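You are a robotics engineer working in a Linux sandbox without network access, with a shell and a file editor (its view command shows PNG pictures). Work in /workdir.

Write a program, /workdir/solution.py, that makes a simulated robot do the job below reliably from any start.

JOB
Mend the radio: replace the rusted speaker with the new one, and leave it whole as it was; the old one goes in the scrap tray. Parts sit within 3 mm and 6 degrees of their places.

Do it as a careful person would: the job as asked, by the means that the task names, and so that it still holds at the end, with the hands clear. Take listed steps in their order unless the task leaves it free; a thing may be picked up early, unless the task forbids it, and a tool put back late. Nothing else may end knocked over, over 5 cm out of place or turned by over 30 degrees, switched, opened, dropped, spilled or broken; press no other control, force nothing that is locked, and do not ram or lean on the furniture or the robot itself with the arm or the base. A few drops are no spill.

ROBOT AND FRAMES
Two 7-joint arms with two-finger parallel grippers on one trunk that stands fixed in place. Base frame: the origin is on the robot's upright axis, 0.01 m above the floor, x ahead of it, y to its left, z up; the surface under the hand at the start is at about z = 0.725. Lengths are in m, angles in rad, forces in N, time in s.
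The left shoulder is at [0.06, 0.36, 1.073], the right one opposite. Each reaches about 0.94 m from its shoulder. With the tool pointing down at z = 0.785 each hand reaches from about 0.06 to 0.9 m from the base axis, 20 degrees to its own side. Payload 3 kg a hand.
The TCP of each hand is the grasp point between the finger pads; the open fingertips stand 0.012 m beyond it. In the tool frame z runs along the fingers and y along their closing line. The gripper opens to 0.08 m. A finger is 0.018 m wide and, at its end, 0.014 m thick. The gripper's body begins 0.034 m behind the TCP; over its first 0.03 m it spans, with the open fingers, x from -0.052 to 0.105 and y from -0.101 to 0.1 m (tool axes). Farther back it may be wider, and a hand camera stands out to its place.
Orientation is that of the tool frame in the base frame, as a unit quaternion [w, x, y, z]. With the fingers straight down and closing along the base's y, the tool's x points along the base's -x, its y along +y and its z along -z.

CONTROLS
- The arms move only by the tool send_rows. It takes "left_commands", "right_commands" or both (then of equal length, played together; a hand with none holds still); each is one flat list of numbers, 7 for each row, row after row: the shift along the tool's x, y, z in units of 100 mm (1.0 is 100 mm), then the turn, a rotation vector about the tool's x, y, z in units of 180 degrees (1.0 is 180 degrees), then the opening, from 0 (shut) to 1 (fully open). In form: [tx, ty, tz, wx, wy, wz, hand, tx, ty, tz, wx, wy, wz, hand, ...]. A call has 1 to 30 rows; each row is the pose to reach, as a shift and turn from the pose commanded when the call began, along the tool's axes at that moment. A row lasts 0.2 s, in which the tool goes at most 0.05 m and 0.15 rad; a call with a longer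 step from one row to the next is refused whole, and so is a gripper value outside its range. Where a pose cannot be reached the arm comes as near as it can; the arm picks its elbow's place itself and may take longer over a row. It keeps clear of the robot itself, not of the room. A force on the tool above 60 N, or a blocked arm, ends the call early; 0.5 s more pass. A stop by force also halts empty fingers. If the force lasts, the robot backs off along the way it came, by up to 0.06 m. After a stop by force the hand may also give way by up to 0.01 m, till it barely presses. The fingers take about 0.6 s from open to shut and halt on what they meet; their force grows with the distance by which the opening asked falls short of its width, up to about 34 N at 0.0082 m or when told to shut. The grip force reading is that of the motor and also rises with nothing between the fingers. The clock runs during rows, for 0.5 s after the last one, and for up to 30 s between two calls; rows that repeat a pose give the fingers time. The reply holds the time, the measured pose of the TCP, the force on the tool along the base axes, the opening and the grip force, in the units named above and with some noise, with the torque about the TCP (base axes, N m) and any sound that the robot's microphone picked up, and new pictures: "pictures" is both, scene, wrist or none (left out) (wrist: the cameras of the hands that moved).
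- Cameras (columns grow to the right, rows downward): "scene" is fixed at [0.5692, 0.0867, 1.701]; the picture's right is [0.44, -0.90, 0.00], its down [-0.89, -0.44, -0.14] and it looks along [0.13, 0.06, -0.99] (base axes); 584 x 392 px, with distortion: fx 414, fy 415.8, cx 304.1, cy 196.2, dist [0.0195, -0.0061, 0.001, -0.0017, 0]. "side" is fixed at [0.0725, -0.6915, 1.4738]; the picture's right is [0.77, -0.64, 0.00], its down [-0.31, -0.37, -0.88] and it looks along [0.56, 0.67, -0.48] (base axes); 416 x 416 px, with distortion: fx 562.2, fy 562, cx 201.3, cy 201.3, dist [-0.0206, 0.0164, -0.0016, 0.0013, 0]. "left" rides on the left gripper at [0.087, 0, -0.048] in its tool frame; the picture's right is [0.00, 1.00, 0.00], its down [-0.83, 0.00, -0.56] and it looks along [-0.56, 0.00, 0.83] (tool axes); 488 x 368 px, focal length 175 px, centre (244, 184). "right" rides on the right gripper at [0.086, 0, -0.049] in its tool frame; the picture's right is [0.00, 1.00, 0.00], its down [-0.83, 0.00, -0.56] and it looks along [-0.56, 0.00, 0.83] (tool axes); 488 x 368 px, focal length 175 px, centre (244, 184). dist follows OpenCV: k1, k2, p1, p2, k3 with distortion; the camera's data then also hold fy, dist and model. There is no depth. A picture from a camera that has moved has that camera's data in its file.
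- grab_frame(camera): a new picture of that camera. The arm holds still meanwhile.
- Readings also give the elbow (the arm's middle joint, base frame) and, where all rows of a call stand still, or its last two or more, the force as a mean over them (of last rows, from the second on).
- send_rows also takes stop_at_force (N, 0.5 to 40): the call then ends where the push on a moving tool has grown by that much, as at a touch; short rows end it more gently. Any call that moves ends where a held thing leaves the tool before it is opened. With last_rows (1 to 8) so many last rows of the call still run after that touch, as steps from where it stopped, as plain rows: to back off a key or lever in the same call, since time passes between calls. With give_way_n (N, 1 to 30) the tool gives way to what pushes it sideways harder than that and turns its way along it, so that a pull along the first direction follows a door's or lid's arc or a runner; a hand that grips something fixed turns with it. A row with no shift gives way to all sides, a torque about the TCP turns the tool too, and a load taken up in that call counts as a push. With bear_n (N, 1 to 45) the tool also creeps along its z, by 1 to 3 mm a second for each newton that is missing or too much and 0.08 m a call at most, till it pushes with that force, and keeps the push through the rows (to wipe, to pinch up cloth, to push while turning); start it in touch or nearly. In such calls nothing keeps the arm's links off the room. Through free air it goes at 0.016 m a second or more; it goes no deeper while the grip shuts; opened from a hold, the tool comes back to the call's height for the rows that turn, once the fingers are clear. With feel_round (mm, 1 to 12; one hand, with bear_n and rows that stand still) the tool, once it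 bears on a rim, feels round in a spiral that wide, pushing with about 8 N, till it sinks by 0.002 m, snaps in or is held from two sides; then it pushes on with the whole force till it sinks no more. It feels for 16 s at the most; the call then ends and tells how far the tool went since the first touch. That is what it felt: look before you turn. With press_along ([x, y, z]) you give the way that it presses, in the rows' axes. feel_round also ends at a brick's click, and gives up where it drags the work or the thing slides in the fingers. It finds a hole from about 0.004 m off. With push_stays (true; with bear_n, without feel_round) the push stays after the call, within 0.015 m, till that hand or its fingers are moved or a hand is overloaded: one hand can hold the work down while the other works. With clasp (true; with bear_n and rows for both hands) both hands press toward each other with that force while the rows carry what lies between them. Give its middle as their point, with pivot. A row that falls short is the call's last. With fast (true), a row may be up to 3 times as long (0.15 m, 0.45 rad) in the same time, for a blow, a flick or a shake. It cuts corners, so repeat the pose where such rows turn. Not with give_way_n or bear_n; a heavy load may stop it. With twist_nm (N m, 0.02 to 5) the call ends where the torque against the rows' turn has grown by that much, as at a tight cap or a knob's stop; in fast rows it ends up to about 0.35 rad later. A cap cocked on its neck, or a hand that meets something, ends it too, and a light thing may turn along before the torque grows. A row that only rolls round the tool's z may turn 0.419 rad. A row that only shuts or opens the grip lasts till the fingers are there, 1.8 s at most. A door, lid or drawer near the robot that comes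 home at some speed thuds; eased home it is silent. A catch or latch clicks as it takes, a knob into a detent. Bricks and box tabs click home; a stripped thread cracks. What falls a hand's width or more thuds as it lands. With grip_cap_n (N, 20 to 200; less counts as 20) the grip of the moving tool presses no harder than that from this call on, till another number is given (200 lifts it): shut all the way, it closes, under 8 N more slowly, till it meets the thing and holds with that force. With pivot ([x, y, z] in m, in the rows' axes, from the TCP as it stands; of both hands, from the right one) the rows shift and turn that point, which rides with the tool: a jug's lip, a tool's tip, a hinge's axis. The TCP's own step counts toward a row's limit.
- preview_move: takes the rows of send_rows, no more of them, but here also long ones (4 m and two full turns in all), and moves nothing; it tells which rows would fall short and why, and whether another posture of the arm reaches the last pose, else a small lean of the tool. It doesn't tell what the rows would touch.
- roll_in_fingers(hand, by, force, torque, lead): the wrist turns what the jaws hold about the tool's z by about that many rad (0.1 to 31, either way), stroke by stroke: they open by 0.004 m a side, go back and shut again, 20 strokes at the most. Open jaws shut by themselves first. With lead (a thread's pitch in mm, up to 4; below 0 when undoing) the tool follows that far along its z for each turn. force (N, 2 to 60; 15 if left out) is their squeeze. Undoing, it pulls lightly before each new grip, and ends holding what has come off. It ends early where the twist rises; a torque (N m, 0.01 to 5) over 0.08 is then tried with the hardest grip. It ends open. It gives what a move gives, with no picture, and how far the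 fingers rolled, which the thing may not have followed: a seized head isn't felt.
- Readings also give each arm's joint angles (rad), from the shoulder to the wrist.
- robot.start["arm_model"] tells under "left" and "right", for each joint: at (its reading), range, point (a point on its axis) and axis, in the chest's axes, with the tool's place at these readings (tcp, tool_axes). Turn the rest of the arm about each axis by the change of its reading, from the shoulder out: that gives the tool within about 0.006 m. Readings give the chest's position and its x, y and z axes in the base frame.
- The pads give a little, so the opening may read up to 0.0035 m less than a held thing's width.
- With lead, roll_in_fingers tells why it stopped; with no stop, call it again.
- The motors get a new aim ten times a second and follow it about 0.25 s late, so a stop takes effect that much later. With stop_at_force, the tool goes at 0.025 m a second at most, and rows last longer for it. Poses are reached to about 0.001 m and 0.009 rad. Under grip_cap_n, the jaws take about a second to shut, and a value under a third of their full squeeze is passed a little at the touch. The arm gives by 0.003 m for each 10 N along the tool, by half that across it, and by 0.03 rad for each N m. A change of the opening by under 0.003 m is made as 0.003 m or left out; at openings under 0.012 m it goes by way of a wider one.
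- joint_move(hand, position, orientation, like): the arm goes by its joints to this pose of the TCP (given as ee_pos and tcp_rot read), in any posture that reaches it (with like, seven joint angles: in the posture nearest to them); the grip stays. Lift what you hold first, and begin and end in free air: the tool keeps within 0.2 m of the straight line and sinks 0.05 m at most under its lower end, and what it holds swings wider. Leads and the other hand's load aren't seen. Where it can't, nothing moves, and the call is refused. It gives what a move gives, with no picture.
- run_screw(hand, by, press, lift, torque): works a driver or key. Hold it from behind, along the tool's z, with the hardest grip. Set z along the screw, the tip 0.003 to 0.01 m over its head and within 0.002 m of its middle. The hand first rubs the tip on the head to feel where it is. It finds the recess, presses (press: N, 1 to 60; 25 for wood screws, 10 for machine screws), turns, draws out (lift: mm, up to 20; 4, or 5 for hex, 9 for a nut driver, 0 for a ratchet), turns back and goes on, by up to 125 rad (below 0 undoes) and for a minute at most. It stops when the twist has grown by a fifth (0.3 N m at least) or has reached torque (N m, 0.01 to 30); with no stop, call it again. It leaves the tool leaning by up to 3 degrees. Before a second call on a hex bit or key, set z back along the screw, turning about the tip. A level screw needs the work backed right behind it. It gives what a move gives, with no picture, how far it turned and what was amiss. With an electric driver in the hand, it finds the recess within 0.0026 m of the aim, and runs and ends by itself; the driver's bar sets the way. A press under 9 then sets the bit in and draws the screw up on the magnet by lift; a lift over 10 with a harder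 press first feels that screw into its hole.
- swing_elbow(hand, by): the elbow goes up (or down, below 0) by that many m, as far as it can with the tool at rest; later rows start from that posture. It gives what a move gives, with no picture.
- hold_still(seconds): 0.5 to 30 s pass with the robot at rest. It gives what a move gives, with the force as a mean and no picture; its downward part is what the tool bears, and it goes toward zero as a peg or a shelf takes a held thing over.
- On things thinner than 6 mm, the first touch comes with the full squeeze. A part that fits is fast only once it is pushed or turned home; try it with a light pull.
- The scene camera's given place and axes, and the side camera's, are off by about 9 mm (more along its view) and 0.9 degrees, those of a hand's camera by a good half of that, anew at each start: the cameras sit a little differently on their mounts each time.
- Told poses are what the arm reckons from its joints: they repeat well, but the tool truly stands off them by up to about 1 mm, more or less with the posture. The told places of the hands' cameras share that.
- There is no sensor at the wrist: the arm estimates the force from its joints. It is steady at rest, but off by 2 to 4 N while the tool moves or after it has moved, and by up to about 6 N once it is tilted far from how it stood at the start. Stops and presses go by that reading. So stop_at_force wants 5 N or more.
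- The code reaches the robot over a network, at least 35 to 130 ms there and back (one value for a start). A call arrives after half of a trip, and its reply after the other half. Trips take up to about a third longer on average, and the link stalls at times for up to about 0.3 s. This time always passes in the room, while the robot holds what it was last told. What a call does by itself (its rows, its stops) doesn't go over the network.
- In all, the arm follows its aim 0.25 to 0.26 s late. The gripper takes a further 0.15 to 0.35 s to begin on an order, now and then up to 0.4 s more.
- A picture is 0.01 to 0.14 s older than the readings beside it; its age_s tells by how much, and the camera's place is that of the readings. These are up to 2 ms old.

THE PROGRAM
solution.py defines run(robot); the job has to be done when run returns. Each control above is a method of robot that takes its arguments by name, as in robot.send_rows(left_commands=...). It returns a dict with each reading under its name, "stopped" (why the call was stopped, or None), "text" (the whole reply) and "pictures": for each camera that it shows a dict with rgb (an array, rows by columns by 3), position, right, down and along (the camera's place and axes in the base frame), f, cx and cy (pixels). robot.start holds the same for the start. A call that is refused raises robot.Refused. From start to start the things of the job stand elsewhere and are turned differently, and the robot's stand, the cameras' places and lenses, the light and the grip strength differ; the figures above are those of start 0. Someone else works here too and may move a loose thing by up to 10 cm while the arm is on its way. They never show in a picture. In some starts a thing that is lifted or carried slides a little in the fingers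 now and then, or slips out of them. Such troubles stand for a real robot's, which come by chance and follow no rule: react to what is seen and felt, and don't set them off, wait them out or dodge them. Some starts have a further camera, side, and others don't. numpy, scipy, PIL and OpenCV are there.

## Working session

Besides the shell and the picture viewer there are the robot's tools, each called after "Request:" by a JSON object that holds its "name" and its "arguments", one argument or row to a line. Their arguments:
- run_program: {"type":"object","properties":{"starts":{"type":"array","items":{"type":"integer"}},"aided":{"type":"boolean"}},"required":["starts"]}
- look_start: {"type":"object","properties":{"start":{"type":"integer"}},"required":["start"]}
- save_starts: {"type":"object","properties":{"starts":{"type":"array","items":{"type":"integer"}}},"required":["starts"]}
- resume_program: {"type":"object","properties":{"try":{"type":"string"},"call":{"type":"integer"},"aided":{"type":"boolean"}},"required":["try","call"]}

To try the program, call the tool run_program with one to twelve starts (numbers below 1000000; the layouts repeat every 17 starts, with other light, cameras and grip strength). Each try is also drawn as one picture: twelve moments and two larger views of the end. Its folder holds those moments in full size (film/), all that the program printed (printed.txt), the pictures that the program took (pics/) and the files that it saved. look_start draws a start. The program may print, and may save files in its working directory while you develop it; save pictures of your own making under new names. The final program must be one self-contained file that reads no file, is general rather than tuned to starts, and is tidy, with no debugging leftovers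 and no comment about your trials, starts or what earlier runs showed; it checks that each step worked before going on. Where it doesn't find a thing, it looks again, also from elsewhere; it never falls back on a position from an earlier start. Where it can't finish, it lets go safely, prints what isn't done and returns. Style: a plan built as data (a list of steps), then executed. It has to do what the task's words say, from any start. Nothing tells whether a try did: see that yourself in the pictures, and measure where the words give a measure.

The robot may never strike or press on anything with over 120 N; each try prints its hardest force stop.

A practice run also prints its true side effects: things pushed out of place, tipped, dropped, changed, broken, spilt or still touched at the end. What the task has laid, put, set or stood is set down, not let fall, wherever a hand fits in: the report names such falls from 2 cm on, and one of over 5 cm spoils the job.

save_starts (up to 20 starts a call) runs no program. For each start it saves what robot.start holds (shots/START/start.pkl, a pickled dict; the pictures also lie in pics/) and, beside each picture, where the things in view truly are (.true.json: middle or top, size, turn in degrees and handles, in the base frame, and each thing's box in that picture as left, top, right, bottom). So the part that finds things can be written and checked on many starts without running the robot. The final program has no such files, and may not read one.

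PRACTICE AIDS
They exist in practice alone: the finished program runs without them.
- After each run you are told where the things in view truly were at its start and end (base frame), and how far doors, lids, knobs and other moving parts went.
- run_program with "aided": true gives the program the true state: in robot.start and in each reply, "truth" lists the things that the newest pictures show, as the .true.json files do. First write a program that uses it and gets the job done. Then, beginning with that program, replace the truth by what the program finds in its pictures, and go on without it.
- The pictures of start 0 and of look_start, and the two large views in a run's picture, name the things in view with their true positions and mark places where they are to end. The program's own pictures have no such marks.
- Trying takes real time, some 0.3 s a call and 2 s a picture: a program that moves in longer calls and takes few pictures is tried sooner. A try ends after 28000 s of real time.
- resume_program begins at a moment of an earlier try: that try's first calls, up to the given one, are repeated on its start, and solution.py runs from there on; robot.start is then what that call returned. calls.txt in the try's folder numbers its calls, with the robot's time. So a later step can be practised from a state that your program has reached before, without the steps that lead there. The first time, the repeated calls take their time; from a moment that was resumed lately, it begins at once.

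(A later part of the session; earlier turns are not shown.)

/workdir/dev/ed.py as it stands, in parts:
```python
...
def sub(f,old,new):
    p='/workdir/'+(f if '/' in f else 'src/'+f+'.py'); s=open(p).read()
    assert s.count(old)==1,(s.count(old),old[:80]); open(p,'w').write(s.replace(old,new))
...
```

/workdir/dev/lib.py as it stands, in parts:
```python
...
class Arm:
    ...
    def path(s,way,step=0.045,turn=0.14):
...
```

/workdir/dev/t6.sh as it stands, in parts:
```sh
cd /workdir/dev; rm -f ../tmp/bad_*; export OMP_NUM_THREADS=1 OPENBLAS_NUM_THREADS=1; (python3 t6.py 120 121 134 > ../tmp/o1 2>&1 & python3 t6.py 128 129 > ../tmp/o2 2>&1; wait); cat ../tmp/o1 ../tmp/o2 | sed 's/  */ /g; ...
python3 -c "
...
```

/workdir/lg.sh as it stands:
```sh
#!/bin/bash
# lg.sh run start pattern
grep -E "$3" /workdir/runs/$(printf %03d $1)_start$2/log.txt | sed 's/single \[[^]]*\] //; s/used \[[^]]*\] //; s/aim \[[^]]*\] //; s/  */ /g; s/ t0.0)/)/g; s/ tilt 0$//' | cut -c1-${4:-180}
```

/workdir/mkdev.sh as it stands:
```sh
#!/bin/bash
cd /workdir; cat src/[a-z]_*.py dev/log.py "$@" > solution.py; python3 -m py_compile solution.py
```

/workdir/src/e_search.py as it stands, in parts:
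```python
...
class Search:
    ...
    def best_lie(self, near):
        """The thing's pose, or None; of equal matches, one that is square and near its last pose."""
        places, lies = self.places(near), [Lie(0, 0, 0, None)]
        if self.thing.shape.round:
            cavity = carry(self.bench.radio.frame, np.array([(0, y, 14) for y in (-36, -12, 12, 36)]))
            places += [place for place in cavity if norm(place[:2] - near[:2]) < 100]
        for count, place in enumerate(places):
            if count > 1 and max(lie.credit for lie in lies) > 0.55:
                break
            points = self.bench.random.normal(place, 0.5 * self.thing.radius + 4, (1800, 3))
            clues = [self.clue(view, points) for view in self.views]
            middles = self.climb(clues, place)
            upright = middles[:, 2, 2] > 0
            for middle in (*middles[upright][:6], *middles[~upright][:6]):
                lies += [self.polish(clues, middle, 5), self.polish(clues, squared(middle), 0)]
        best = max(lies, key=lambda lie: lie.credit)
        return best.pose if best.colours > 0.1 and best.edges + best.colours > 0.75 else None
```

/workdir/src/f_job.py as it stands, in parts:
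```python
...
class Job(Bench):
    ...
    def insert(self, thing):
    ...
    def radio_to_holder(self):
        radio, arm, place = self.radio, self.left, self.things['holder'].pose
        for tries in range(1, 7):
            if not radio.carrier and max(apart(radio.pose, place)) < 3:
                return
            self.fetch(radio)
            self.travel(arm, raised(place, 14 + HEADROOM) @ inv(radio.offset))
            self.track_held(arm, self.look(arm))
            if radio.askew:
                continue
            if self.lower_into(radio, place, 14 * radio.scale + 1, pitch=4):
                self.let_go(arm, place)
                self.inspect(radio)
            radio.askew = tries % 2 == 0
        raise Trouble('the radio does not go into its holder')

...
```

```bash
cd /workdir && cat src/a_geom.py src/c_vision.py
```

```text
import itertools
import re
from collections import Counter, namedtuple
from contextlib import suppress
from functools import cached_property, reduce

import cv2
import numpy as np
from numpy.linalg import inv, norm
from scipy.spatial.transform import Rotation


# ---------------------------------------------------------------- geometry

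def motion(steps):
    """Poses for shifts and rotation vectors, given as [..., 6]."""
    steps = np.asarray(steps, float)
    poses = np.zeros(steps.shape[:-1] + (4, 4))
    turns = Rotation.from_rotvec(steps[..., 3:].reshape(-1, 3), degrees=True)
    poses[..., :3, :3] = turns.as_matrix().reshape(steps.shape[:-1] + (3, 3))
    poses[..., :3, 3] = steps[..., :3]
    poses[..., 3, 3] = 1
    return poses


def steps_of(pose):
    turn = Rotation.from_matrix(pose[:3, :3]).as_rotvec(degrees=True)
    return np.concatenate([pose[:3, 3], turn])


def at(x=0, y=0, z=0, yaw=0):
    return motion([x, y, z, 0, 0, yaw])


def raised(pose, height):
    return at(z=height) @ pose


def between(first, last, share):
    return first @ motion(share * steps_of(inv(first) @ last))


def level(pose, z):
    return at(*pose[:2, 3], z, yaw_of(pose))


def apart(first, last):
    """The distance and the angle between two poses."""
    steps = steps_of(inv(first) @ last)
    return norm(steps[:3]), norm(steps[3:])


def yaw_of(pose):
    return np.degrees(np.arctan2(-pose[0, 1], pose[1, 1]))


def tilt_of(pose):
    return np.degrees(np.arccos(np.clip(pose[2, 2], -1, 1)))


def wrap(angle, period=360):
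    return (angle + period / 2) % period - period / 2


def carry(pose, points):
    return points @ np.swapaxes(pose[..., :3, :3], -1, -2) + pose[..., None, :3, 3]


def unit(vectors):
    return vectors / (norm(vectors, axis=-1, keepdims=True) + 1e-9)


def swing(first, last):
    """The shortest turn that takes one direction to another."""
    angle = np.degrees(np.arccos(np.clip(np.dot(first, last), -1, 1)))
    return motion([0, 0, 0, *angle * unit(np.cross(first, last))])


def pointing_down(yaw=0, lean=0):
    """The tool's orientation; with a lean the wrist tips over toward the camera's side."""
    return at(yaw=yaw) @ motion([0, 0, 0, 0, 180 - lean, 0])


# ---------------------------------------------------------------- shapes

Solid = namedtuple('Solid', 'low high colour bevel round')
MIRRORING = ('silver', 'rust')  # of a thin metal plate, only the upper face stands out


def box(x, y, z, colour, bevel=0.0):
    """A block; an extent is a (from, to) pair or a half width."""
    spans = np.array([(-e, e) if np.isscalar(e) else e for e in (x, y, z)], float)
    return Solid(spans[:, 0], spans[:, 1], colour, bevel, False)


def drum(radius, z, colour, bevel=0.0):
    return box(radius, radius, z, colour, bevel)._replace(round=True)


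def corners_of(block):
    return np.array(list(itertools.product(*zip(block.low, block.high))))


def edges_of(solid, spacing=2.5):
    """Points along a solid's edges, each with the normals of the two faces that meet there."""
    ends = {-1: solid.low, 1: solid.high}
    axes = np.eye(3)
    if solid.round:
        radius = solid.high[0]
        for angle in np.linspace(0, 2 * np.pi, int(9 * radius / spacing), endpoint=False):
            out = np.array([np.cos(angle), np.sin(angle), 0])
            for side, end in ends.items():
                yield radius * out + end[2] * axes[2], out, side * axes[2]
        return
    for along, side_a, side_b in itertools.product(range(3), ends, ends):
        a, b = (along + 1) % 3, (along + 2) % 3
        first, last = solid.low[along] + solid.bevel + 1, solid.high[along] - solid.bevel - 1
        for place in np.linspace(first, last, max(0, int((last - first) / spacing + 1))):
            point = place * axes[along] + ends[side_a][a] * axes[a] + ends[side_b][b] * axes[b]
            yield point, side_a * axes[a], side_b * axes[b]


def enter(solid, origins, rays):
    """How far along each ray a solid begins, and when it passes each axis's face; x, y, z come first."""
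    near, far = [], []
    if solid.round:
        a = rays[0] ** 2 + rays[1] ** 2 + 1e-12
        b = origins[0] * rays[0] + origins[1] * rays[1]
        square = b * b - a * (origins[0] ** 2 + origins[1] ** 2 - float(solid.high[0]) ** 2)
        half = np.sign(square) * np.sqrt(np.abs(square))
        near, far = [(-b - half) / a] * 2, [(half - b) / a] * 2
    for axis in range(len(near), 3):
        low, high = ((float(end[axis]) - origins[axis]) / (rays[axis] + 1e-12) for end in solid[:2])
        near.append(np.minimum(low, high))
        far.append(np.maximum(low, high))
    start = reduce(np.maximum, near)
    return np.where((start < reduce(np.minimum, far)) & (start > 0), start, np.inf), near


class Shape:
    def __init__(self, *solids):
        self.solids = solids
        rows = [(*edge, [solid.bevel], solid.colour in MIRRORING and solid.high[2] - solid.low[2] < 5)
                for solid in solids for edge in edges_of(solid)]
        self.corner, self.face_a, self.face_b, self.bevel, self.sheet = map(np.array, zip(*rows))
        self.tangent = np.cross(self.face_a, self.face_b)
        self.low = np.min([solid.low for solid in solids], 0)
        self.high = np.max([solid.high for solid in solids], 0)
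        self.colour, self.round = solids[0].colour, solids[0].round
        self.symmetric = all(np.allclose(solid.low[:2], -solid.high[:2]) for solid in solids)


class Thing:
    """A shape that lies in the room, or rides on a carrier: an arm or another thing."""

    def __init__(self, shape, pose, scale=1.0, name=''):
        self.shape, self.offset, self.scale, self.name = shape, pose, scale, name
        self.carrier = None
        self.lost = False
        self.fallen = False  # no hand has taken it since it slipped
        self.askew = False  # held, but not squarely in the left hand's plain grip
        self.sightings = []  # since it was last touched

    @property
    def pose(self):
        return self.carrier.pose @ self.offset if self.carrier else self.offset

    @property
    def size(self):
        return np.diag([self.scale] * 3 + [1])

    @property
    def frame(self):
        return self.pose @ self.size

    @property
    def middle(self):
        return at(*self.scale * (self.shape.low + self.shape.high) / 2)

    @property
    def radius(self):
        return self.scale * norm(self.shape.high - self.shape.low) / 2

    @property
    def points(self):
        return carry(self.frame, self.shape.corner[::3])

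    def put(self, pose, carrier=None):
        self.carrier = carrier
        self.offset = inv(carrier.pose) @ pose if carrier else pose

    def touch(self):
        """Forgets the earlier pictures of it and of what it lies in."""
        self.sightings = []
        if isinstance(self.carrier, Thing):
            self.carrier.touch()

    def moved_to(self, pose):
        return Thing(self.shape, pose, self.scale, self.name)


def cast(eye, rays, things):
    """For each ray from the eye: how far off it meets a thing, and that face's colour and axis."""
    reach = np.full(len(rays), 1e6)
    colour = np.full(len(rays), 'table', dtype='U8')
    face = np.full(len(rays), 2)
    for thing in things:
        back = inv(thing.frame)
        origin, local = back[:3, :3] @ eye + back[:3, 3], back[:3, :3] @ rays.T
        for solid in thing.shape.solids:
            start, faces = enter(solid, origin, local)
            nearer = np.flatnonzero(start < reach)
            reach[nearer], colour[nearer] = start[nearer], solid.colour
            face[nearer] = np.argmax([passed[nearer] for passed in faces], 0)
    return reach, colour, face


# ---------------------------------------------------------------- vision

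Outline = namedtuple('Outline', 'points tangents weights')
Patches = namedtuple('Patches', 'points colours weights')

# Hue and its tolerance, range of saturation, range of brightness; the fingers count as white.
COLOURS = {
    'table': (206, 26, (0.19, 0.52), (0.25, 0.9)),
    'blue': (222, 25, (0.5, 1), (0.15, 1)),
    'orange': (18, 12, (0.45, 1), (0.55, 2)),
    'red': (0, 13, (0.55, 1), (0.2, 0.9)),
    'rust': (23, 11.5, (0.3, 0.9), (0.12, 0.75)),
    'brass': (44, 16, (0.22, 0.8), (0.2, 2)),
    'shaded brass': (95, 70, (0.16, 1), (0.1, 2)),
    'green': (130, 38, (0.3, 1), (0.1, 1)),
    'silver': (0, 180, (0, 0.2), (0.55, 2)),
    'shaded silver': (0, 180, (0, 0.27), (0.33, 2)),
    'grey': (0, 180, (0, 0.17), (0.12, 0.75)),
    'black': (0, 180, (0, 0.35), (0, 0.45)),
    'any': (0, 180, (0, 1), (0, 2)),
}
LAYER = {colour: layer for layer, colour in enumerate(COLOURS)}


def outline(thing, eye, others=()):
    """The edges of a thing that show from the eye, in the thing's own frame."""
    shape, frame = thing.shape, thing.frame
    sight = unit(carry(inv(frame), eye[None]) - shape.corner)
    shows_a, shows_b = ((face * sight).sum(1) > 0 for face in (shape.face_a, shape.face_b))
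    outward = shape.face_a + shape.face_b
    across = unit(np.cross(shape.tangent, sight))
    across *= np.sign((across * outward).sum(1, keepdims=True) + 1e-9)
    bulge = np.where((shows_a & shows_b)[:, None], unit(outward), across)
    points = shape.corner + shape.bevel * (bulge - outward)

    distance = norm(carry(frame, shape.corner) - eye, axis=1)
    (reach_a, colour_a, axis_a), (reach_b, colour_b, axis_b) = (
        cast(eye, unit(carry(frame, shape.corner + side * across) - eye), [thing, *others])
        for side in (-0.04, 0.04))
    crease = (axis_a != axis_b) | (np.abs(reach_a - reach_b) > 1.5)
    weights = np.where(colour_a != colour_b, 1.0, 0.4 * crease)
    keep = (shows_a | shows_b) & (np.minimum(reach_a, reach_b) > distance - 0.8) & (weights > 0)
    keep &= ~shape.sheet | (outward[:, 2] * frame[2, 2] > 0)
    return Outline(points[keep], shape.tangent[keep], weights[keep])


def patches(thing, eye, others=()):
    """Spots on a thing, which should have its colours, and spots round it, which should not."""
    shape = thing.shape
    spots = np.random.default_rng(0).uniform(shape.low - [7, 7, 0], shape.high + [7, 7, 0], (200, 3))
    sight = carry(thing.frame, spots) - eye
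    reach, colours, _ = cast(eye, unit(sight), [thing])
    on = colours != 'table'
    reach, colours = np.where(on, reach, norm(sight, axis=1)), np.where(on, colours, shape.colour)
    shown = reach < cast(eye, unit(sight), others)[0] + 1
    weights = np.where(on, 1 / max((on & shown).sum(), 1), -0.5 / max((~on & shown).sum(), 1))
    points = carry(inv(thing.frame), eye + reach[:, None] * unit(sight))
    return Patches(points[shown], [LAYER[colour] for colour in colours[shown]], weights[shown])


def balanced(weights, normals):
    """Weights under which a long thing's ends count nearly as much as its sides."""
    alike = ((normals @ (normals.T * weights @ normals)) * normals).sum(1)
    return weights / np.sqrt(alike + 4)


def told_pose(picture):
    pose = np.eye(4)
    pose[:3] = np.transpose([picture[key] for key in ('right', 'down', 'along', 'position')])
    return motion(steps_of(pose) * [1000, 1000, 1000, 1, 1, 1])


class Lens:
    """A hand camera: its told place on the tool, how far it is off that, and its white."""

    def __init__(self, mount):
        self.mount, self.error, self.white = mount, np.eye(4), np.full(3, 200.0)


class View:
    """One picture of a hand camera."""

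    def __init__(self, picture, lens, hands=()):
        self.lens, self.hands, self.told = lens, list(hands), told_pose(picture)
        self.focal, self.centre = picture['f'], np.array([picture['cx'], picture['cy']]) - 0.5
        self.rgb = (picture['rgb'] * (200 / lens.white)).astype(np.float32)
        self.smooth = cv2.GaussianBlur(self.rgb, (0, 0), 0.6)

    @property
    def camera(self):
        return self.told @ self.lens.error

    @property
    def tool(self):
        return self.told @ inv(self.lens.mount)

    @property
    def eye(self):
        return self.camera[:3, 3]

    def pixels(self, points):
        """Where points of the camera's frame lie in the picture."""
        return self.centre + self.focal * points[..., :2] / np.maximum(points[..., 2:], 1)

    def project(self, points):
        return self.pixels(carry(inv(self.camera), points))

    def inside(self, pixels, margin=3):
        size = np.array(self.rgb.shape[1::-1])
        return ((pixels > margin) & (pixels < size - 1 - margin)).all(-1)

    def trace(self, to_camera, edges):
        """The pixels of an outline and its normals there."""
        pixels = self.pixels(carry(to_camera, edges.points))
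        along = unit(self.pixels(carry(to_camera, edges.points + 0.1 * edges.tangents)) - pixels)
        return pixels, along[..., ::-1] * [1, -1]

    def read(self, maps, layers, pixels):
        """Values of a stack of maps at pixels; outside the picture, those of its border."""
        column, row = np.moveaxis(np.clip(pixels + 0.5, 0, np.array(maps.shape[:0:-1]) - 1), -1, 0)
        return maps[layers, row.astype(int), column.astype(int)]

    @cached_property
    def edge_maps(self):
        """For eight directions: how much each pixel looks like an edge with that normal."""
        soft = cv2.GaussianBlur(self.rgb, (0, 0), 0.9)
        down, right = np.gradient(soft, axis=(0, 1))
        slopes = np.array([norm(np.cos(a) * right + np.sin(a) * down, axis=2)
                           for a in np.arange(8) * np.pi / 8])
        clear = np.maximum(slopes - 1.5 * np.roll(slopes, 4, 0), 0)
        return np.array([cv2.GaussianBlur(layer / (layer + 5), (0, 0), 0.8) for layer in clear])

    def edges_at(self, pixels, normals):
        layers = np.round(np.arctan2(normals[..., 1], normals[..., 0]) * 8 / np.pi).astype(int) % 8
        return self.read(self.edge_maps, layers, pixels)

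    def edge_score(self, to_cameras, edges):
        """How well an outline lies on edges, for each of many similar frames."""
        normals = self.trace(to_cameras[len(to_cameras) // 2], edges)[1]
        pixels = self.pixels(carry(to_cameras, edges.points))
        weights = balanced(edges.weights, normals)
        return self.edges_at(pixels, normals) @ weights / max(weights.sum(), 2)

    @cached_property
    def colour_maps(self):
        """For each colour: 1 where it shows, 0 where another does, a little where nothing does."""
        hue, saturation, value = cv2.split(cv2.cvtColor(self.smooth / 200, cv2.COLOR_RGB2HSV))
        maps = np.float32([(np.abs(wrap(hue - middle)) <= tolerance) & (pale <= saturation)
                           & (saturation <= rich) & (dark <= value) & (value <= bright)
                           for middle, tolerance, (pale, rich), (dark, bright) in COLOURS.values()])
        maps[[LAYER['black'], LAYER['shaded silver']]] *= 1 - maps[LAYER['table']]
        hidden = np.ones(hue.shape, np.uint8)
        hidden[1:-1, 1:-1] = 0
        for piece in self.hands[:3]:
            for solid in piece.shape.solids:
                corners = self.project(carry(piece.frame, corners_of(solid)))
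                cv2.fillConvexPoly(hidden, cv2.convexHull(corners.astype(np.int32)), 1)
        maps[:, hidden > 0] = 0.3
        return maps

    def colour_at(self, colour, points):
        return self.read(self.colour_maps, LAYER[colour], self.project(points))

    def colour_score(self, to_cameras, spots):
        pixels = self.pixels(carry(to_cameras, spots.points))
        return self.read(self.colour_maps, spots.colours, pixels) @ spots.weights

    def nearest_edges(self, pixels, normals, reach):
        """How far along each normal the picture has an edge, and how clear that edge is."""
        if not len(pixels):
            return np.zeros((2, 0))
        offsets = np.arange(-reach - 1.25, reach + 1.3, 0.5)
        profile = 0
        for aside in (-1, 0, 1):
            start = pixels + aside * normals[:, ::-1] * [1, -1]
            spots = (start[:, None] + offsets[:, None] * normals[:, None]).astype(np.float32)
            profile += cv2.remap(self.smooth, spots, None, cv2.INTER_CUBIC) / 3
        slope = norm(profile[:, 2:] - profile[:, :-2], axis=2)
        before, here, after = slope[:, :-2], slope[:, 1:-1], slope[:, 2:]
        places = offsets[2:-2] + 0.25 * (after - before) / np.maximum(2 * here - before - after, 1e-6)
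        peak = (here >= before) & (here > after)
        merit = peak * np.sqrt(here) * np.exp(-0.5 * (offsets[2:-2] / (0.6 * reach)) ** 2)
        best = np.arange(len(pixels)), merit.argmax(1)
        clarity = peak[best] * np.clip((here[best] - 4) / 12, 0, 1) * self.inside(pixels)
        return np.where(peak[best], places[best], 0), clarity


def fit(sightings, to_cameras, spread, reaches=(3, 2.5, 2, 2, 1.5, 1.5)):
    """Parameters that lay outlines on the pictures' edges, and each outline's share that fits.

    sightings are (view, outline) pairs; to_cameras(parameters) gives the frame of each outline
    in its camera; spread tells how far from zero each parameter is likely to be.
    """
    spread = np.asarray(spread, float)
    free = np.flatnonzero(spread)
    values = np.zeros(len(spread))
    nudges = 1e-3 * np.diag(spread)[free]
    for reach in reaches:
        frames = zip(to_cameras(values), *(to_cameras(values + nudge) for nudge in nudges))
        slopes, gaps, weights, shares = [], [], [], []
        for (view, edges), (frame, *nudged) in zip(sightings, frames):
            pixels, normals = view.trace(frame, edges)
            gap, clarity = view.nearest_edges(pixels, normals, reach)
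            shifted = view.pixels(carry(np.array(nudged), edges.points))
            slopes.append(1e3 * ((shifted - pixels) * normals).sum(2).T)
            gaps.append(gap)
            weights.append(clarity * edges.weights)
            shown = balanced(edges.weights * view.inside(pixels), normals)
            shares.append(shown * clarity @ (np.abs(gap) < 1.2) / max(shown.sum(), 2.5))
        slope, gap, weight = map(np.concatenate, (slopes, gaps, weights))
        step = np.zeros(len(free))
        for _ in range(4):
            trust = weight / (1 + ((gap - slope @ step) / (0.5 * reach)) ** 2) ** 2
            step = np.linalg.solve(slope.T * trust @ slope + np.eye(len(free)),
                                   slope.T @ (trust * gap) - values[free] / spread[free])
        values[free] += step * spread[free]
    return values, shares


def lattice(*spans):
    """All motions with shifts and turns within these (range, step) pairs; None holds one still."""
    axes = [np.arange(-(span[0] // span[1]), span[0] // span[1] + 1) * span[1] if span else [0]
            for span in spans]
    return motion(list(itertools.product(*axes)))


def finger_outline(width):
    points = np.concatenate([np.linspace(a, b, 12) for a, b in FINGER_EDGES]) + [0, width / 2, 0]
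    tangents = np.repeat([unit(np.subtract(b, a)) for a, b in FINGER_EDGES], 12, 0)
    both = [np.concatenate([values, values * [1, -1, 1]]) for values in (points, tangents)]
    return Outline(*both, np.ones(2 * len(points)))


def scores(view, thing, others, poses):
    """How well a thing would match the picture at each of many poses near its own."""
    frames = inv(view.camera) @ poses @ inv(thing.pose) @ thing.frame
    edges, spots = outline(thing, view.eye, others), patches(thing, view.eye, others)
    edges = Outline(*(values[::len(values) // 150 + 1] for values in edges))
    return view.edge_score(frames, edges) + 0.6 * view.colour_score(frames, spots)


Match = namedtuple('Match', 'pose edges colours sighting')


def refine(view, thing, others, pivot, spread, earlier=()):
    """Fits a thing's pose, turning it about the pivot, and tells how well it then matches."""
    sighting = view, outline(thing, view.eye, others)
    sightings = [sighting, *earlier]

    def to_cameras(steps):
        frame = pivot @ motion(steps) @ inv(pivot) @ thing.frame
        return [inv(seen.camera) @ frame for seen, _ in sightings]

    steps, shares = fit(sightings, to_cameras, spread)
    colours = view.colour_score(to_cameras(steps)[0], patches(thing, view.eye, others))
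    return Match(pivot @ motion(steps) @ inv(pivot) @ thing.pose, shares[0], colours, sighting)


def match(view, thing, others, pivot, motions, spread, tries=1):
    """The best match of a thing among these motions about the pivot, refined."""
    poses = pivot @ motions @ inv(pivot) @ thing.pose
    merit, found = scores(view, thing, others, poses), []
    for _ in range(tries):
        best = merit.argmax()
        found.append(refine(view, thing.moved_to(poses[best]), others, pivot @ motions[best], spread))
        merit[norm(poses[:, :3, 3] - poses[best, :3, 3], axis=1) < 3.1] = -1
    return max(found, key=quality)


def quality(found):
    return found.edges + found.colours


def believable(found):
    return found.edges > 0.33 and quality(found) > 0.9
```

```bash
cd /workdir && cp -r src bak/6 && cat dev/ed.py && cat > tmp/e.py <<'E'
import sys; sys.path.insert(0,'/workdir/dev')
from ed import *
sub('f_job.py','pitch=4)','pitch=-4)')
sub('e_search.py',"return best.pose if best.colours > 0.1 and best.edges + best.colours > 0.75 else None",
"""clear = best.credit > 0.25 and best.edges > 0.55 or best.colours > 0.36 and best.edges > 0.4
        return best.pose if clear else None""")
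E
python3 tmp/e.py && ./mkdev.sh dev/x_slip.py && grep -n "pitch" src/f_job.py
```

```text
import re
def sub(f,old,new):
    p='/workdir/'+(f if '/' in f else 'src/'+f+'.py'); s=open(p).read()
    assert s.count(old)==1,(s.count(old),old[:80]); open(p,'w').write(s.replace(old,new))
def fn(f,name,new):
    """replace a whole function or method by new text"""
    p='/workdir/src/'+f+'.py'; L=open(p).read().split('\n')
    idx=[i for i,l in enumerate(L) if re.match(r'\s*def %s\('%name,l)]; assert len(idx)==1,(name,idx)
    i=idx[0]; ind=len(L[i])-len(L[i].lstrip()); j=i+1
    while j<len(L) and (not L[j].strip() or len(L[j])-len(L[j].lstrip())>ind): j+=1
    k=j
    while not L[j-1].strip(): j-=1
    if new.strip(): L[i:j]=new.strip('\n').split('\n')
    else: L[i:k]=[]
    open(p,'w').write('\n'.join(L))Traceback (most recent call last):
  File "/workdir/tmp/e.py", line 3, in <module>
    sub('f_job.py','pitch=4)','pitch=-4)')
    ~~~^^^^^^^^^^^^^^^^^^^^^^^^^^^^^^^^^^^
  File "/workdir/dev/ed.py", line 3, in sub
    p='/workdir/'+(f if '/' in f else 'src/'+f+'.py'); s=open(p).read()
                                                         ~~~~^^^
FileNotFoundError: [Errno 2] No such file or directory: '/workdir/src/f_job.py.py'
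```

```bash
cd /workdir && sed -i "s/\.py'/'/" tmp/e.py && python3 tmp/e.py && ./mkdev.sh dev/x_slip.py && grep -n "pitch" src/f_job.py
```

```text
144:        x, _, z, _, pitch, _ = steps_of(inv(arm.pose) @ goal)
145:        return motion([x, 0, z, 0, pitch, 0]) @ inv(tool_for(thing, grip, np.eye(4)))
218:    def lower_into(self, thing, place, entry, pitch=0):
219:        """Lowers a held thing between its guides, one end first with a pitch; tells whether it got down."""
223:        start = raised(goal, entry + 3) @ motion([0, 0, 0, 0, pitch, 0])
587:            if self.lower_into(radio, place, 14 * radio.scale + 1, pitch=-4):
```

Request:
{"name": "run_program", "arguments": {
  "starts": [117,118,122,123],
  "aided": true
}}

```text
start 117: the program ran to its end; ended at 2130 s after 876 calls; force stops 0; side effects: mend case was pushed out of place; picture: runs/037_start117/film.png
truly, at the start (base frame, m): new speaker middle [0.735, -0.078, 0.741], turned -118.0 degrees; radio chassis middle [0.815, 0.149, 0.781], turned -96.0 degrees; flat battery pack middle [0.813, 0.126, 0.783], turned -96.0 degrees; belt clip middle [0.819, 0.183, 0.797], turned -96.0 degrees; scrap tray top [0.739, 0.379, 0.738], turned -96.0 degrees; log book middle [0.589, -0.319, 0.743], turned -92.0 degrees
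truly, at the end (base frame, m): new speaker middle [0.699, 0.056, 0.743], turned -114.0 degrees; circuit board middle [0.703, 0.084, 0.756], turned -97.0 degrees; shield can middle [0.628, 0.121, 0.74], turned -96.0 degrees; radio chassis middle [0.678, 0.544, 0.744], turned -96.0 degrees; flat battery pack middle [0.66, -0.049, 0.742], turned -97.0 degrees; belt clip middle [0.637, 0.344, 0.74], turned -96.0 degrees; rusted speaker middle [0.737, 0.383, 0.744], turned -90.0 degrees; scrap tray top [0.739, 0.379, 0.738], turned -96.0 degrees; yellow t-shirt middle [0.764, -0.468, 0.739], its own corners (two of the hem, then the upper outer ends) [[1.003, -0.213, 0.736], [0.95, -0.708, 0.736], [0.601, -0.82, 0.737], [0.942, -0.188, 0.737]], the middle of its top edge [0.888, -0.569, 0.74], 61% lying open; scrap tray middle [0.739, 0.379, 0.745], turned -96.0 degrees; log book middle [0.589, -0.319, 0.743], turned -92.0 degrees; radio housing middle [0.707, 0.135, 0.762], turned -97.0 degrees; earpiece case middle [0.823, -0.817, 0.746], turned -96.0 degrees
[240] DRAG ring
[250] DRAG ring
[260] DRAG ring
[283] DRAG ring
[293] DRAG ring
[303] DRAG ring
[313] DRAG ring
[317] take out ring: no hand can get at the ring
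[325] DRAG ring
[335] DRAG ring
[345] DRAG ring
[355] DRAG ring
[359] take out ring: no hand can get at the ring
[366] DRAG ring
[376] DRAG ring
[386] DRAG ring
[396] DRAG ring
[400] take out ring: no hand can get at the ring
[407] DRAG ring
[425] HANDOVER ring
[436] take out ring: the fingers missed the ring
[438] HANDOVER ring
[545] DRAG board
[554] DRAG board
[563] DRAG board
[572] DRAG board
[575] put in board: no hand can get at the board
[582] DRAG board
[591] DRAG board
[600] DRAG board
[609] DRAG board
[612] put in board: no hand can get at the board
[620] DRAG board
[629] DRAG board
[638] DRAG board
[647] DRAG board
[650] put in board: no hand can get at the board
[657] DRAG board
[666] DRAG board
[675] DRAG board
[684] DRAG board
[687] put in board: no hand can get at the board
[694] DRAG board
[703] DRAG board
[712] DRAG board
[721] DRAG board
[724] put in board: no hand can get at the board
[732] DRAG board
[741] DRAG board
[750] DRAG board
[759] DRAG board
[762] put in board: no hand can get at the board
[769] DRAG board
[778] DRAG board
[787] DRAG board
[796] DRAG board
[799] put in board: no hand can get at the board
[806] DRAG board
[815] DRAG board
[824] DRAG board
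[833] DRAG board
[836] put in board: no hand can get at the board
[844] DRAG board
[853] DRAG board
[862] DRAG board
[871] DRAG board
[874] put in board: no hand can get at the board
[876] Not done: put in board, put in can, put in chassis, put in battery, put in clip, radio to holder, clear hands
calls 876 pics 230 sim 2130 real 1778

start 118: the program ran to its end; ended at 819 s after 462 calls; force stops 0; side effects: mend case was pushed out of place; picture: runs/037_start118/film.png
truly, at the start (base frame, m): new speaker middle [0.709, 0.02, 0.74], turned -65.0 degrees; radio chassis middle [0.774, 0.253, 0.784], turned -89.0 degrees; flat battery pack middle [0.774, 0.228, 0.786], turned -89.0 degrees; belt clip middle [0.774, 0.29, 0.801], turned -89.0 degrees; scrap tray top [0.671, 0.472, 0.737], turned -89.0 degrees; scrap tray middle [0.671, 0.472, 0.745], turned -89.0 degrees; radio housing middle [0.772, 0.308, 0.772], turned -89.0 degrees; log book middle [0.605, -0.239, 0.741], turned -85.0 degrees
truly, at the end (base frame, m): new speaker middle [0.709, 0.02, 0.74], turned -65.0 degrees; speaker retainer middle [0.758, 0.575, 0.739], turned -106.0 degrees; circuit board middle [0.77, 0.487, 0.739], turned -89.0 degrees; shield can middle [0.634, -0.081, 0.739], turned -89.0 degrees; radio chassis middle [0.618, 0.637, 0.743], turned -90.0 degrees; flat battery pack middle [0.626, 0.016, 0.742], turned -91.0 degrees; belt clip middle [0.58, 0.336, 0.739], turned -90.0 degrees; rusted speaker middle [0.669, 0.48, 0.744], turned -91.0 degrees; scrap tray top [0.671, 0.472, 0.737], turned -89.0 degrees; scrap tray middle [0.671, 0.472, 0.745], turned -89.0 degrees; yellow t-shirt middle [0.796, -0.365, 0.738], its own corners (two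 of the hem, then the upper outer ends) [[1.004, -0.084, 0.735], [1.01, -0.582, 0.735], [0.676, -0.734, 0.736], [0.94, -0.066, 0.736]], the middle of its top edge [0.931, -0.451, 0.739], 61% lying open; log book middle [0.605, -0.239, 0.741], turned -85.0 degrees; radio housing middle [0.644, 0.215, 0.763], turned -90.0 degrees; torch middle [0.816, -0.716, 0.78], turned -89.0 degrees; earpiece case middle [0.896, -0.705, 0.744], turned -89.0 degrees
[282] scrap old speaker: the old speaker is not to be seen
[304] scrap old speaker: the old speaker is not to be seen
[327] scrap old speaker: the old speaker is not to be seen
[349] scrap old speaker: the old speaker is not to be seen
[371] scrap old speaker: the old speaker is not to be seen
[394] scrap old speaker: the old speaker is not to be seen
[416] scrap old speaker: the old speaker is not to be seen
[438] scrap old speaker: the old speaker is not to be seen
[461] scrap old speaker: the old speaker is not to be seen
[462] Not done: scrap old speaker, put in new speaker, put in ring, put in board, put in can, put in chassis, put in battery, put in clip, radio to holder, 
calls 462 pics 155 sim 819 real 702

start 122: the program ran to its end; ended at 1259 s after 666 calls; force stops 0; side effects: none; picture: runs/037_start122/film.png
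truly, at the start (base frame, m): new speaker middle [0.706, -0.091, 0.734], turned -126.0 degrees; radio chassis middle [0.815, 0.115, 0.776], turned -98.0 degrees; flat battery pack middle [0.811, 0.091, 0.778], turned -98.0 degrees; belt clip middle [0.82, 0.15, 0.793], turned -98.0 degrees; scrap tray top [0.748, 0.347, 0.732], turned -98.0 degrees; scrap tray middle [0.748, 0.347, 0.739], turned -98.0 degrees; log book middle [0.57, -0.344, 0.737], turned -94.0 degrees; radio housing middle [0.821, 0.167, 0.765], turned -98.0 degrees
truly, at the end (base frame, m): new speaker middle [0.812, 0.085, 0.745], turned -129.0 degrees; radio chassis middle [0.815, 0.115, 0.776], turned -99.0 degrees; flat battery pack middle [0.812, 0.091, 0.778], turned 81.0 degrees; belt clip middle [0.82, 0.149, 0.793], turned -99.0 degrees; rusted speaker middle [0.751, 0.351, 0.738], turned -90.0 degrees; scrap tray top [0.748, 0.347, 0.732], turned -98.0 degrees; yellow t-shirt middle [0.739, -0.499, 0.732], its own corners (two of the hem, then the upper outer ends) [[0.989, -0.254, 0.729], [0.916, -0.747, 0.729], [0.563, -0.845, 0.73], [0.928, -0.227, 0.73]], the middle of its top edge [0.859, -0.605, 0.734], 61% lying open; log book middle [0.57, -0.344, 0.737], turned -94.0 degrees; scrap tray middle [0.748, 0.347, 0.739], turned -98.0 degrees; radio housing middle [0.822, 0.167, 0.765], turned -99.0 degrees
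[165] take out battery: the battery is not to be seen
[199] HANDOVER battery
[497] HANDOVER battery
[604] HANDOVER radio
[666] The radio is mended.
calls 666 pics 156 sim 1259 real 1195

start 123: the program ran to its end; ended at 1933 s after 1263 calls; force stops 0; side effects: mend case was pushed out of place; picture: runs/037_start123/film.png
truly, at the start (base frame, m): new speaker middle [0.659, 0.029, 0.749], turned -80.0 degrees; radio chassis middle [0.808, 0.168, 0.793], turned -96.0 degrees; flat battery pack middle [0.805, 0.143, 0.794], turned -96.0 degrees; belt clip middle [0.811, 0.203, 0.809], turned -96.0 degrees; scrap tray top [0.73, 0.397, 0.747], turned -96.0 degrees; scrap tray middle [0.73, 0.397, 0.754], turned -96.0 degrees; log book middle [0.584, -0.302, 0.751], turned -92.0 degrees; radio housing middle [0.812, 0.221, 0.78], turned -96.0 degrees
truly, at the end (base frame, m): new speaker middle [0.697, 0.102, 0.752], turned -134.0 degrees; radio chassis middle [0.698, 0.134, 0.784], turned -92.0 degrees; flat battery pack middle [0.66, -0.033, 0.751], turned -96.0 degrees; belt clip middle [0.715, 0.104, 0.788], turned -22.0 degrees; rusted speaker middle [0.721, 0.371, 0.753], turned -90.0 degrees; scrap tray top [0.73, 0.397, 0.747], turned -96.0 degrees; scrap tray middle [0.73, 0.397, 0.754], turned -96.0 degrees; yellow t-shirt middle [0.759, -0.45, 0.747], its own corners (two of the hem, then the upper outer ends) [[0.998, -0.194, 0.744], [0.947, -0.689, 0.744], [0.598, -0.802, 0.745], [0.936, -0.169, 0.745]], the middle of its top edge [0.884, -0.55, 0.748], 61% lying open; log book middle [0.584, -0.302, 0.751], turned -92.0 degrees; radio housing middle [0.699, 0.188, 0.772], turned -92.0 degrees
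[162] take out chassis: commands must be a list of 7 to 210 entries
[295] scrap old speaker: the fingers missed the old speaker
[298] UNWIND left [-1.063, 0.316, 0.887] [-0.812, 0.25, 0.62]
[543] put in battery: the radio is not where it was
[548] put in battery: the battery came to rest too high
[639] put in battery: the battery does not go in
[726] put in battery: the battery does not go in
[823] put in battery: the battery does not go in
[903] put in battery: the battery does not go in
[989] put in battery: the battery does not go in
[1084] put in battery: the battery does not go in
[1171] put in battery: the battery does not go in
[1255] put in battery: the battery does not go in
[1262] Not done: put in battery, put in clip, radio to holder, clear hands
calls 1262 pics 259 sim 1933 real 1579
```

```bash
cd /workdir && ./lg.sh 037 122 'INJECT|!!|lie |found|rests|PINCH|LAID|STEP' 220 | head -90
```

```text
grep: /workdir/runs/031_start122/log.txt: No such file or directory
```

```bash
cd /workdir && ./lg.sh 037 118 'INJECT|!!|lie |found|rests|PINCH|LAID|STEP|tray' 200 | sed -n 1,60p
```

```text
grep: /workdir/runs/031_start118/log.txt: No such file or directory
```

```bash
cd /workdir && cat lg.sh; ./lg.sh 37 122 'INJECT|!!|lie |found|rests|PINCH|LAID|STEP' 200 | head -90
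```

```text
#!/bin/bash
# lg.sh run start pattern
grep -E "$3" /workdir/runs/$(printf %03d $1)_start$2/log.txt | sed 's/single \[[^]]*\] //; s/used \[[^]]*\] //; s/aim \[[^]]*\] //; s/  */ /g; s/ t0.0)/)/g; s/ tilt 0$//' | cut -c1-${4:-180}
 0 == STEP survey t=0 real 0 cpu 0
 31 lie v14 new speaker True c0.64 e0.97 g0.37 tilt 0 at [ -76. -221. -1.] alt c0.46 t180 TRUE d[0.7 0.1 0.9] yaw+0.0
 31 found new speaker (706.7 -90.9 728.8 y88.2) TRUE d[0.7 0.1 0.9] yaw+0.0
 31 rests new speaker True False
 31 rests new speaker True False
 31 == STEP choose places t=48 real 40 cpu 8
 31 == STEP make handy new speaker t=48 real 40 cpu 9
 45 == STEP radio to work place t=75 real 60 cpu 9
 59 == STEP measure again t=100 real 85 cpu 10
 67 == STEP take out clip t=111 real 94 cpu 12
 100 == STEP take out battery t=168 real 156 cpu 13
 122 INJECT battery lift 2 6
 123 !! take out battery: the load slipped in the right hand
 131 lie v30 battery False c-0.13 e0.66 g0.05 tilt 61 at [239. -61. 33.] alt c-0.13 t116 TRUE d[231.6 -70.5 -9.5] yaw+22.4
 147 lie v38 battery False c-0.06 e0.60 g0.22 tilt 123 at [230. 139. 33.] alt c-0.13 t123 TRUE d[250.3 129.4 -9.6] yaw-9.6
 153 lie v41 battery False c-0.13 e0.64 g0.08 tilt 149 at [ 205. -117. 32.] alt c-0.15 t51 TRUE d[ 189. -121.5 -10.6] yaw-22.0
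 159 lie v44 battery False c-0.01 e0.63 g0.24 tilt 123 at [230. 140. 32.] alt c-0.08 t120 TRUE d[251. 129.2 -10.8] yaw-8.6
 165 lie v47 battery False c-0.03 e0.67 g0.17 tilt 127 at [ 235. -129. 36.] alt c-0.05 t144 TRUE d[ 219. -135.9 -7.2] yaw-18.4
 165 !! take out battery: the battery is not to be seen
 172 lie v50 battery False c-0.13 e0.60 g0.06 tilt 32 at [ 202. -117. 35.] alt c-0.14 t90 TRUE d[ 188.3 -119.1 -7.8] yaw+50.5
 188 lie v58 battery False c-0.04 e0.59 g0.25 tilt 122 at [228. 138. 35.] alt c-0.11 t121 TRUE d[248.3 129.9 -8. ] yaw-12.4
 194 lie v61 battery True c0.32 e0.95 g0.06 tilt 180 at [ -1. -25. 44.] alt c-0.07 t30 TRUE d[-0.2 -0.4 0.9] yaw-0.5
 194 found battery (697.8 63.6 780.4 y-8.5) TRUE d[-0.2 -0.4 0.9] yaw-0.5
 194 rests battery False False
 194 rests battery False False
 195 PINCH left battery cost 35 (697.8 63.6 792.4 y81.5) w57.4 o71.4 d9.0
 199 !! HANDOVER battery
 202 PINCH right battery cost 5 (702.3 58.8 918.1 y90.0 t90.0) w57.4 o71.4 d8.8
 215 == STEP take out chassis t=432 real 413 cpu 79
 243 INJECT chassis travel 2 4
 244 !! take out chassis: the load slipped in the left hand
 251 lie v66 chassis True c0.85 e0.99 g0.45 tilt 0 at [-63. 444. 10.] alt c0.55 t180 
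 251 found chassis (701.9 536.0 727.9 y-8.9) 
 251 rests chassis True False
 251 rests chassis True False
 251 == STEP take out can t=502 real 480 cpu 82
 260 INJECT can travel 7 8
 261 !! take out can: the load slipped in the left hand
 268 lie v71 can True c0.85 e0.94 g0.43 tilt 0 at [-77. 23. 5.] alt c0.74 t180 
 268 found can (628.3 121.5 727.9 y-7.8) 
 268 rests can True False
 268 rests can True False
 268 == STEP take out board t=533 real 502 cpu 84
 282 == STEP take out ring t=560 real 520 cpu 85
 299 == STEP scrap old speaker t=584 real 538 cpu 85
 307 INJECT old speaker lift 7 11
 308 !! scrap old speaker: the load slipped in the left hand
 315 lie v82 old speaker True c0.76 e0.90 g0.39 tilt 0 at [ -0. -31. 9.] alt c0.58 t180 
 315 found old speaker (697.1 58.0 731.1 y15.2) 
 315 rests old speaker True True
 315 rests old speaker True True
 326 INJECT old speaker travel 2 4
 327 !! scrap old speaker: the load slipped in the left hand
 334 lie v88 old speaker True c0.61 e0.75 g0.43 tilt 0 at [ 13. 268. 10.] alt c0.40 t180 
 334 found old speaker (751.4 351.2 732.0 y-7.7) 
 334 rests old speaker True False
 334 rests old speaker True False
 334 == STEP put in new speaker t=644 real 587 cpu 93
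 351 == STEP put in ring t=673 real 609 cpu 94
 356 !! still v94 ring False e0.00 c0.40 
 398 == STEP put in board t=735 real 660 cpu 96
 415 == STEP put in can t=764 real 682 cpu 97
 433 == STEP put in chassis t=787 real 702 cpu 98
 441 INJECT chassis lift 2 4
 442 !! put in chassis: the load slipped in the left hand
 449 lie v115 chassis True c0.80 e0.99 g0.43 tilt 0 at [-63. 446. 10.] alt c0.50 t180 
 449 found chassis (701.1 535.7 727.9 y-8.4) 
 449 rests chassis True False
 449 rests chassis True False
 476 == STEP put in battery t=867 real 764 cpu 103
 484 INJECT battery lift 1 4
 485 !! put in battery: the load slipped in the left hand
 492 lie v124 battery True c0.91 e0.91 g0.57 tilt 180 at [ -48. -144. 8.] alt c0.79 t0 TRUE d[ 0.4 -0.4 0.4] yaw-0.5 tilt 180
 492 found battery (635.4 -49.4 744.9 y171.5) TRUE d[ 0.4 -0.4 0.4] yaw-0.5 tilt 180
 492 rests battery False False
 492 rests battery False False
 493 PINCH left battery cost 35 (635.4 -49.4 756.9 y-98.5) w57.4 o71.4 d9.0
 497 !! HANDOVER battery
 500 PINCH right battery cost 5 (700.9 58.6 918.1 y90.0 t90.0) w57.4 o71.4 d8.8
 539 == STEP put in clip t=998 real 863 cpu 108
 565 == STEP radio to holder t=1041 real 900 cpu 109
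 573 INJECT radio lift 3 4
 576 !! radio to holder: the load slipped in the left hand
 583 lie v138 radio False c0.18 e0.24 g0.39 tilt 75 at [-10. -19. 61.] alt c0.10 t145 TRUE d[-44.3 -65.6 76.7] yaw-27.1 tilt 162
 599 lie v146 radio True c0.46 e0.77 g0.36 tilt 163 at [ 23. 54. -17.] alt c0.09 t153 TRUE d[0.6 0.4 0.7] yaw-0.2 tilt 162
 599 found radio (820.8 101.4 799.4 y-11.2 t17.0) TRUE d[0.6 0.4 0.7] yaw-0.2 tilt 162
 599 rests radio False False
 599 rests radio False False
 600 PINCH left radio cost 42 (830.0 166.6 811.9 y-101.4 t17.0) w62.5 o76.5 d9.0
 604 !! HANDOVER radio
```

```bash
cd /workdir && ./lg.sh 37 118 'INJECT|!!|lie |found|rests|PINCH|LAID|STEP|tray' 200 | sed -n 1,60p
```

```text
 0 == STEP survey t=0 real 0 cpu 0
 25 find_tray (670.0 476.0 734.0 y90.0) [58. 48. 22.] TRUE d[-1. 4. 0.] yaw+89.0
 31 lie v14 new speaker True c0.59 e0.91 g0.42 tilt 0 at [ -73. -233. -1.] alt c0.49 t180 TRUE d[0.8 1.4 0.5] yaw+0.0
 31 found new speaker (709.8 21.4 734.1 y0.2) TRUE d[0.8 1.4 0.5] yaw+0.0
 31 rests new speaker True False
 31 rests new speaker True False
 31 == STEP choose places t=47 real 37 cpu 8
 31 == STEP make handy new speaker t=47 real 37 cpu 9
 31 == STEP radio to work place t=47 real 37 cpu 9
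 44 == STEP measure again t=74 real 62 cpu 10
 52 == STEP take out clip t=85 real 71 cpu 11
 83 INJECT clip lift 1 3
 84 !! take out clip: the load slipped in the left hand
 91 lie v25 clip True c0.62 e0.93 g0.27 tilt 0 at [-1. 37. 61.] alt c0.29 t180 TRUE d[0.3 0.9 0.9] yaw-1.0
 91 found clip (643.3 196.9 788.9 y-1.0) TRUE d[0.3 0.9 0.9] yaw-1.0
 91 rests clip True True
 91 rests clip True True
 99 INJECT clip lift 4 5
 100 !! take out clip: the load slipped in the left hand
 107 lie v30 clip True c0.49 e0.86 g0.25 tilt 18 at [ 8. 36. 64.] alt c0.14 t161 TRUE d[0.6 0.4 1. ] yaw-0.1 tilt 20
 107 found clip (650.7 197.6 792.2 y-5.1 t18.5) TRUE d[0.6 0.4 1. ] yaw-0.1 tilt 20
 107 rests clip False False
 107 rests clip False False
 108 PINCH left clip cost 5 (656.7 243.8 818.6 y-5.1 t0.5) w20.7 o34.7 d7.8
 117 == STEP take out battery t=203 real 188 cpu 22
 140 INJECT battery travel 9 12
 141 !! take out battery: the load slipped in the right hand
 149 lie v35 battery True c0.83 e0.85 g0.52 tilt 0 at [ -20. -145. 8.] alt c0.74 t180 TRUE d[2. 0.6 0.5] yaw-0.7
 149 found battery (628.0 16.6 733.6 y-1.7) TRUE d[2. 0.6 0.5] yaw-0.7
 149 rests battery True False
 149 rests battery True False
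 149 == STEP take out chassis t=264 real 237 cpu 26
 174 INJECT chassis travel 9 30
 177 INJECT chassis travel 2 4
 178 !! take out chassis: the load slipped in the left hand
 185 lie v39 chassis True c0.79 e0.94 g0.46 tilt 0 at [-24. 476. 11.] alt c0.53 t180 TRUE d[0.2 0.6 2.4] yaw-0.8
 185 found chassis (618.2 637.6 735.1 y-0.8) TRUE d[0.2 0.6 2.4] yaw-0.8
 185 rests chassis True False
 185 rests chassis True False
 185 == STEP take out can t=332 real 302 cpu 30
 198 == STEP take out board t=357 real 323 cpu 31
 211 == STEP take out ring t=382 real 344 cpu 32
 224 INJECT ring lift 0 10
 225 !! take out ring: the load slipped in the left hand
 232 lie v50 ring True c0.88 e0.93 g0.22 tilt 0 at [ -2. -30. 11.] alt c0.49 t180 TRUE d[1.1 0.7 0.4] yaw+0.0
 232 found ring (647.1 130.7 740.4 y23.8) TRUE d[1.1 0.7 0.4] yaw+0.0
 232 rests ring False False
 232 rests ring False False
 233 PINCH left ring cost 11 (649.8 131.9 762.3 y23.8) w30.9 o39.9 d6.6
 239 INJECT ring travel 0 7
 240 !! take out ring: the load slipped in the left hand
 247 lie v53 ring True c0.79 e0.88 g0.31 tilt 3 at [115. 414. 5.] alt c0.57 t180 TRUE d[0.1 0.9 0.3] yaw+0.0 tilt 2
 247 found ring (758.0 575.7 734.4 y64.2 t3.3) TRUE d[0.1 0.9 0.3] yaw+0.0 tilt 2
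 247 rests ring True False
 247 rests ring True False
 247 == STEP scrap old speaker t=450 real 407 cpu 47
 257 tray score 0.78
 258 INJECT old speaker travel 2 4
 259 !! scrap old speaker: the load slipped in the left hand
 266 lie v59 old speaker False c0.01 e0.30 g0.44 tilt 0 at [ 22. 324. 11.] alt c-0.04 t180 TRUE d[0.3 0.9 0.9] yaw+0.0
```

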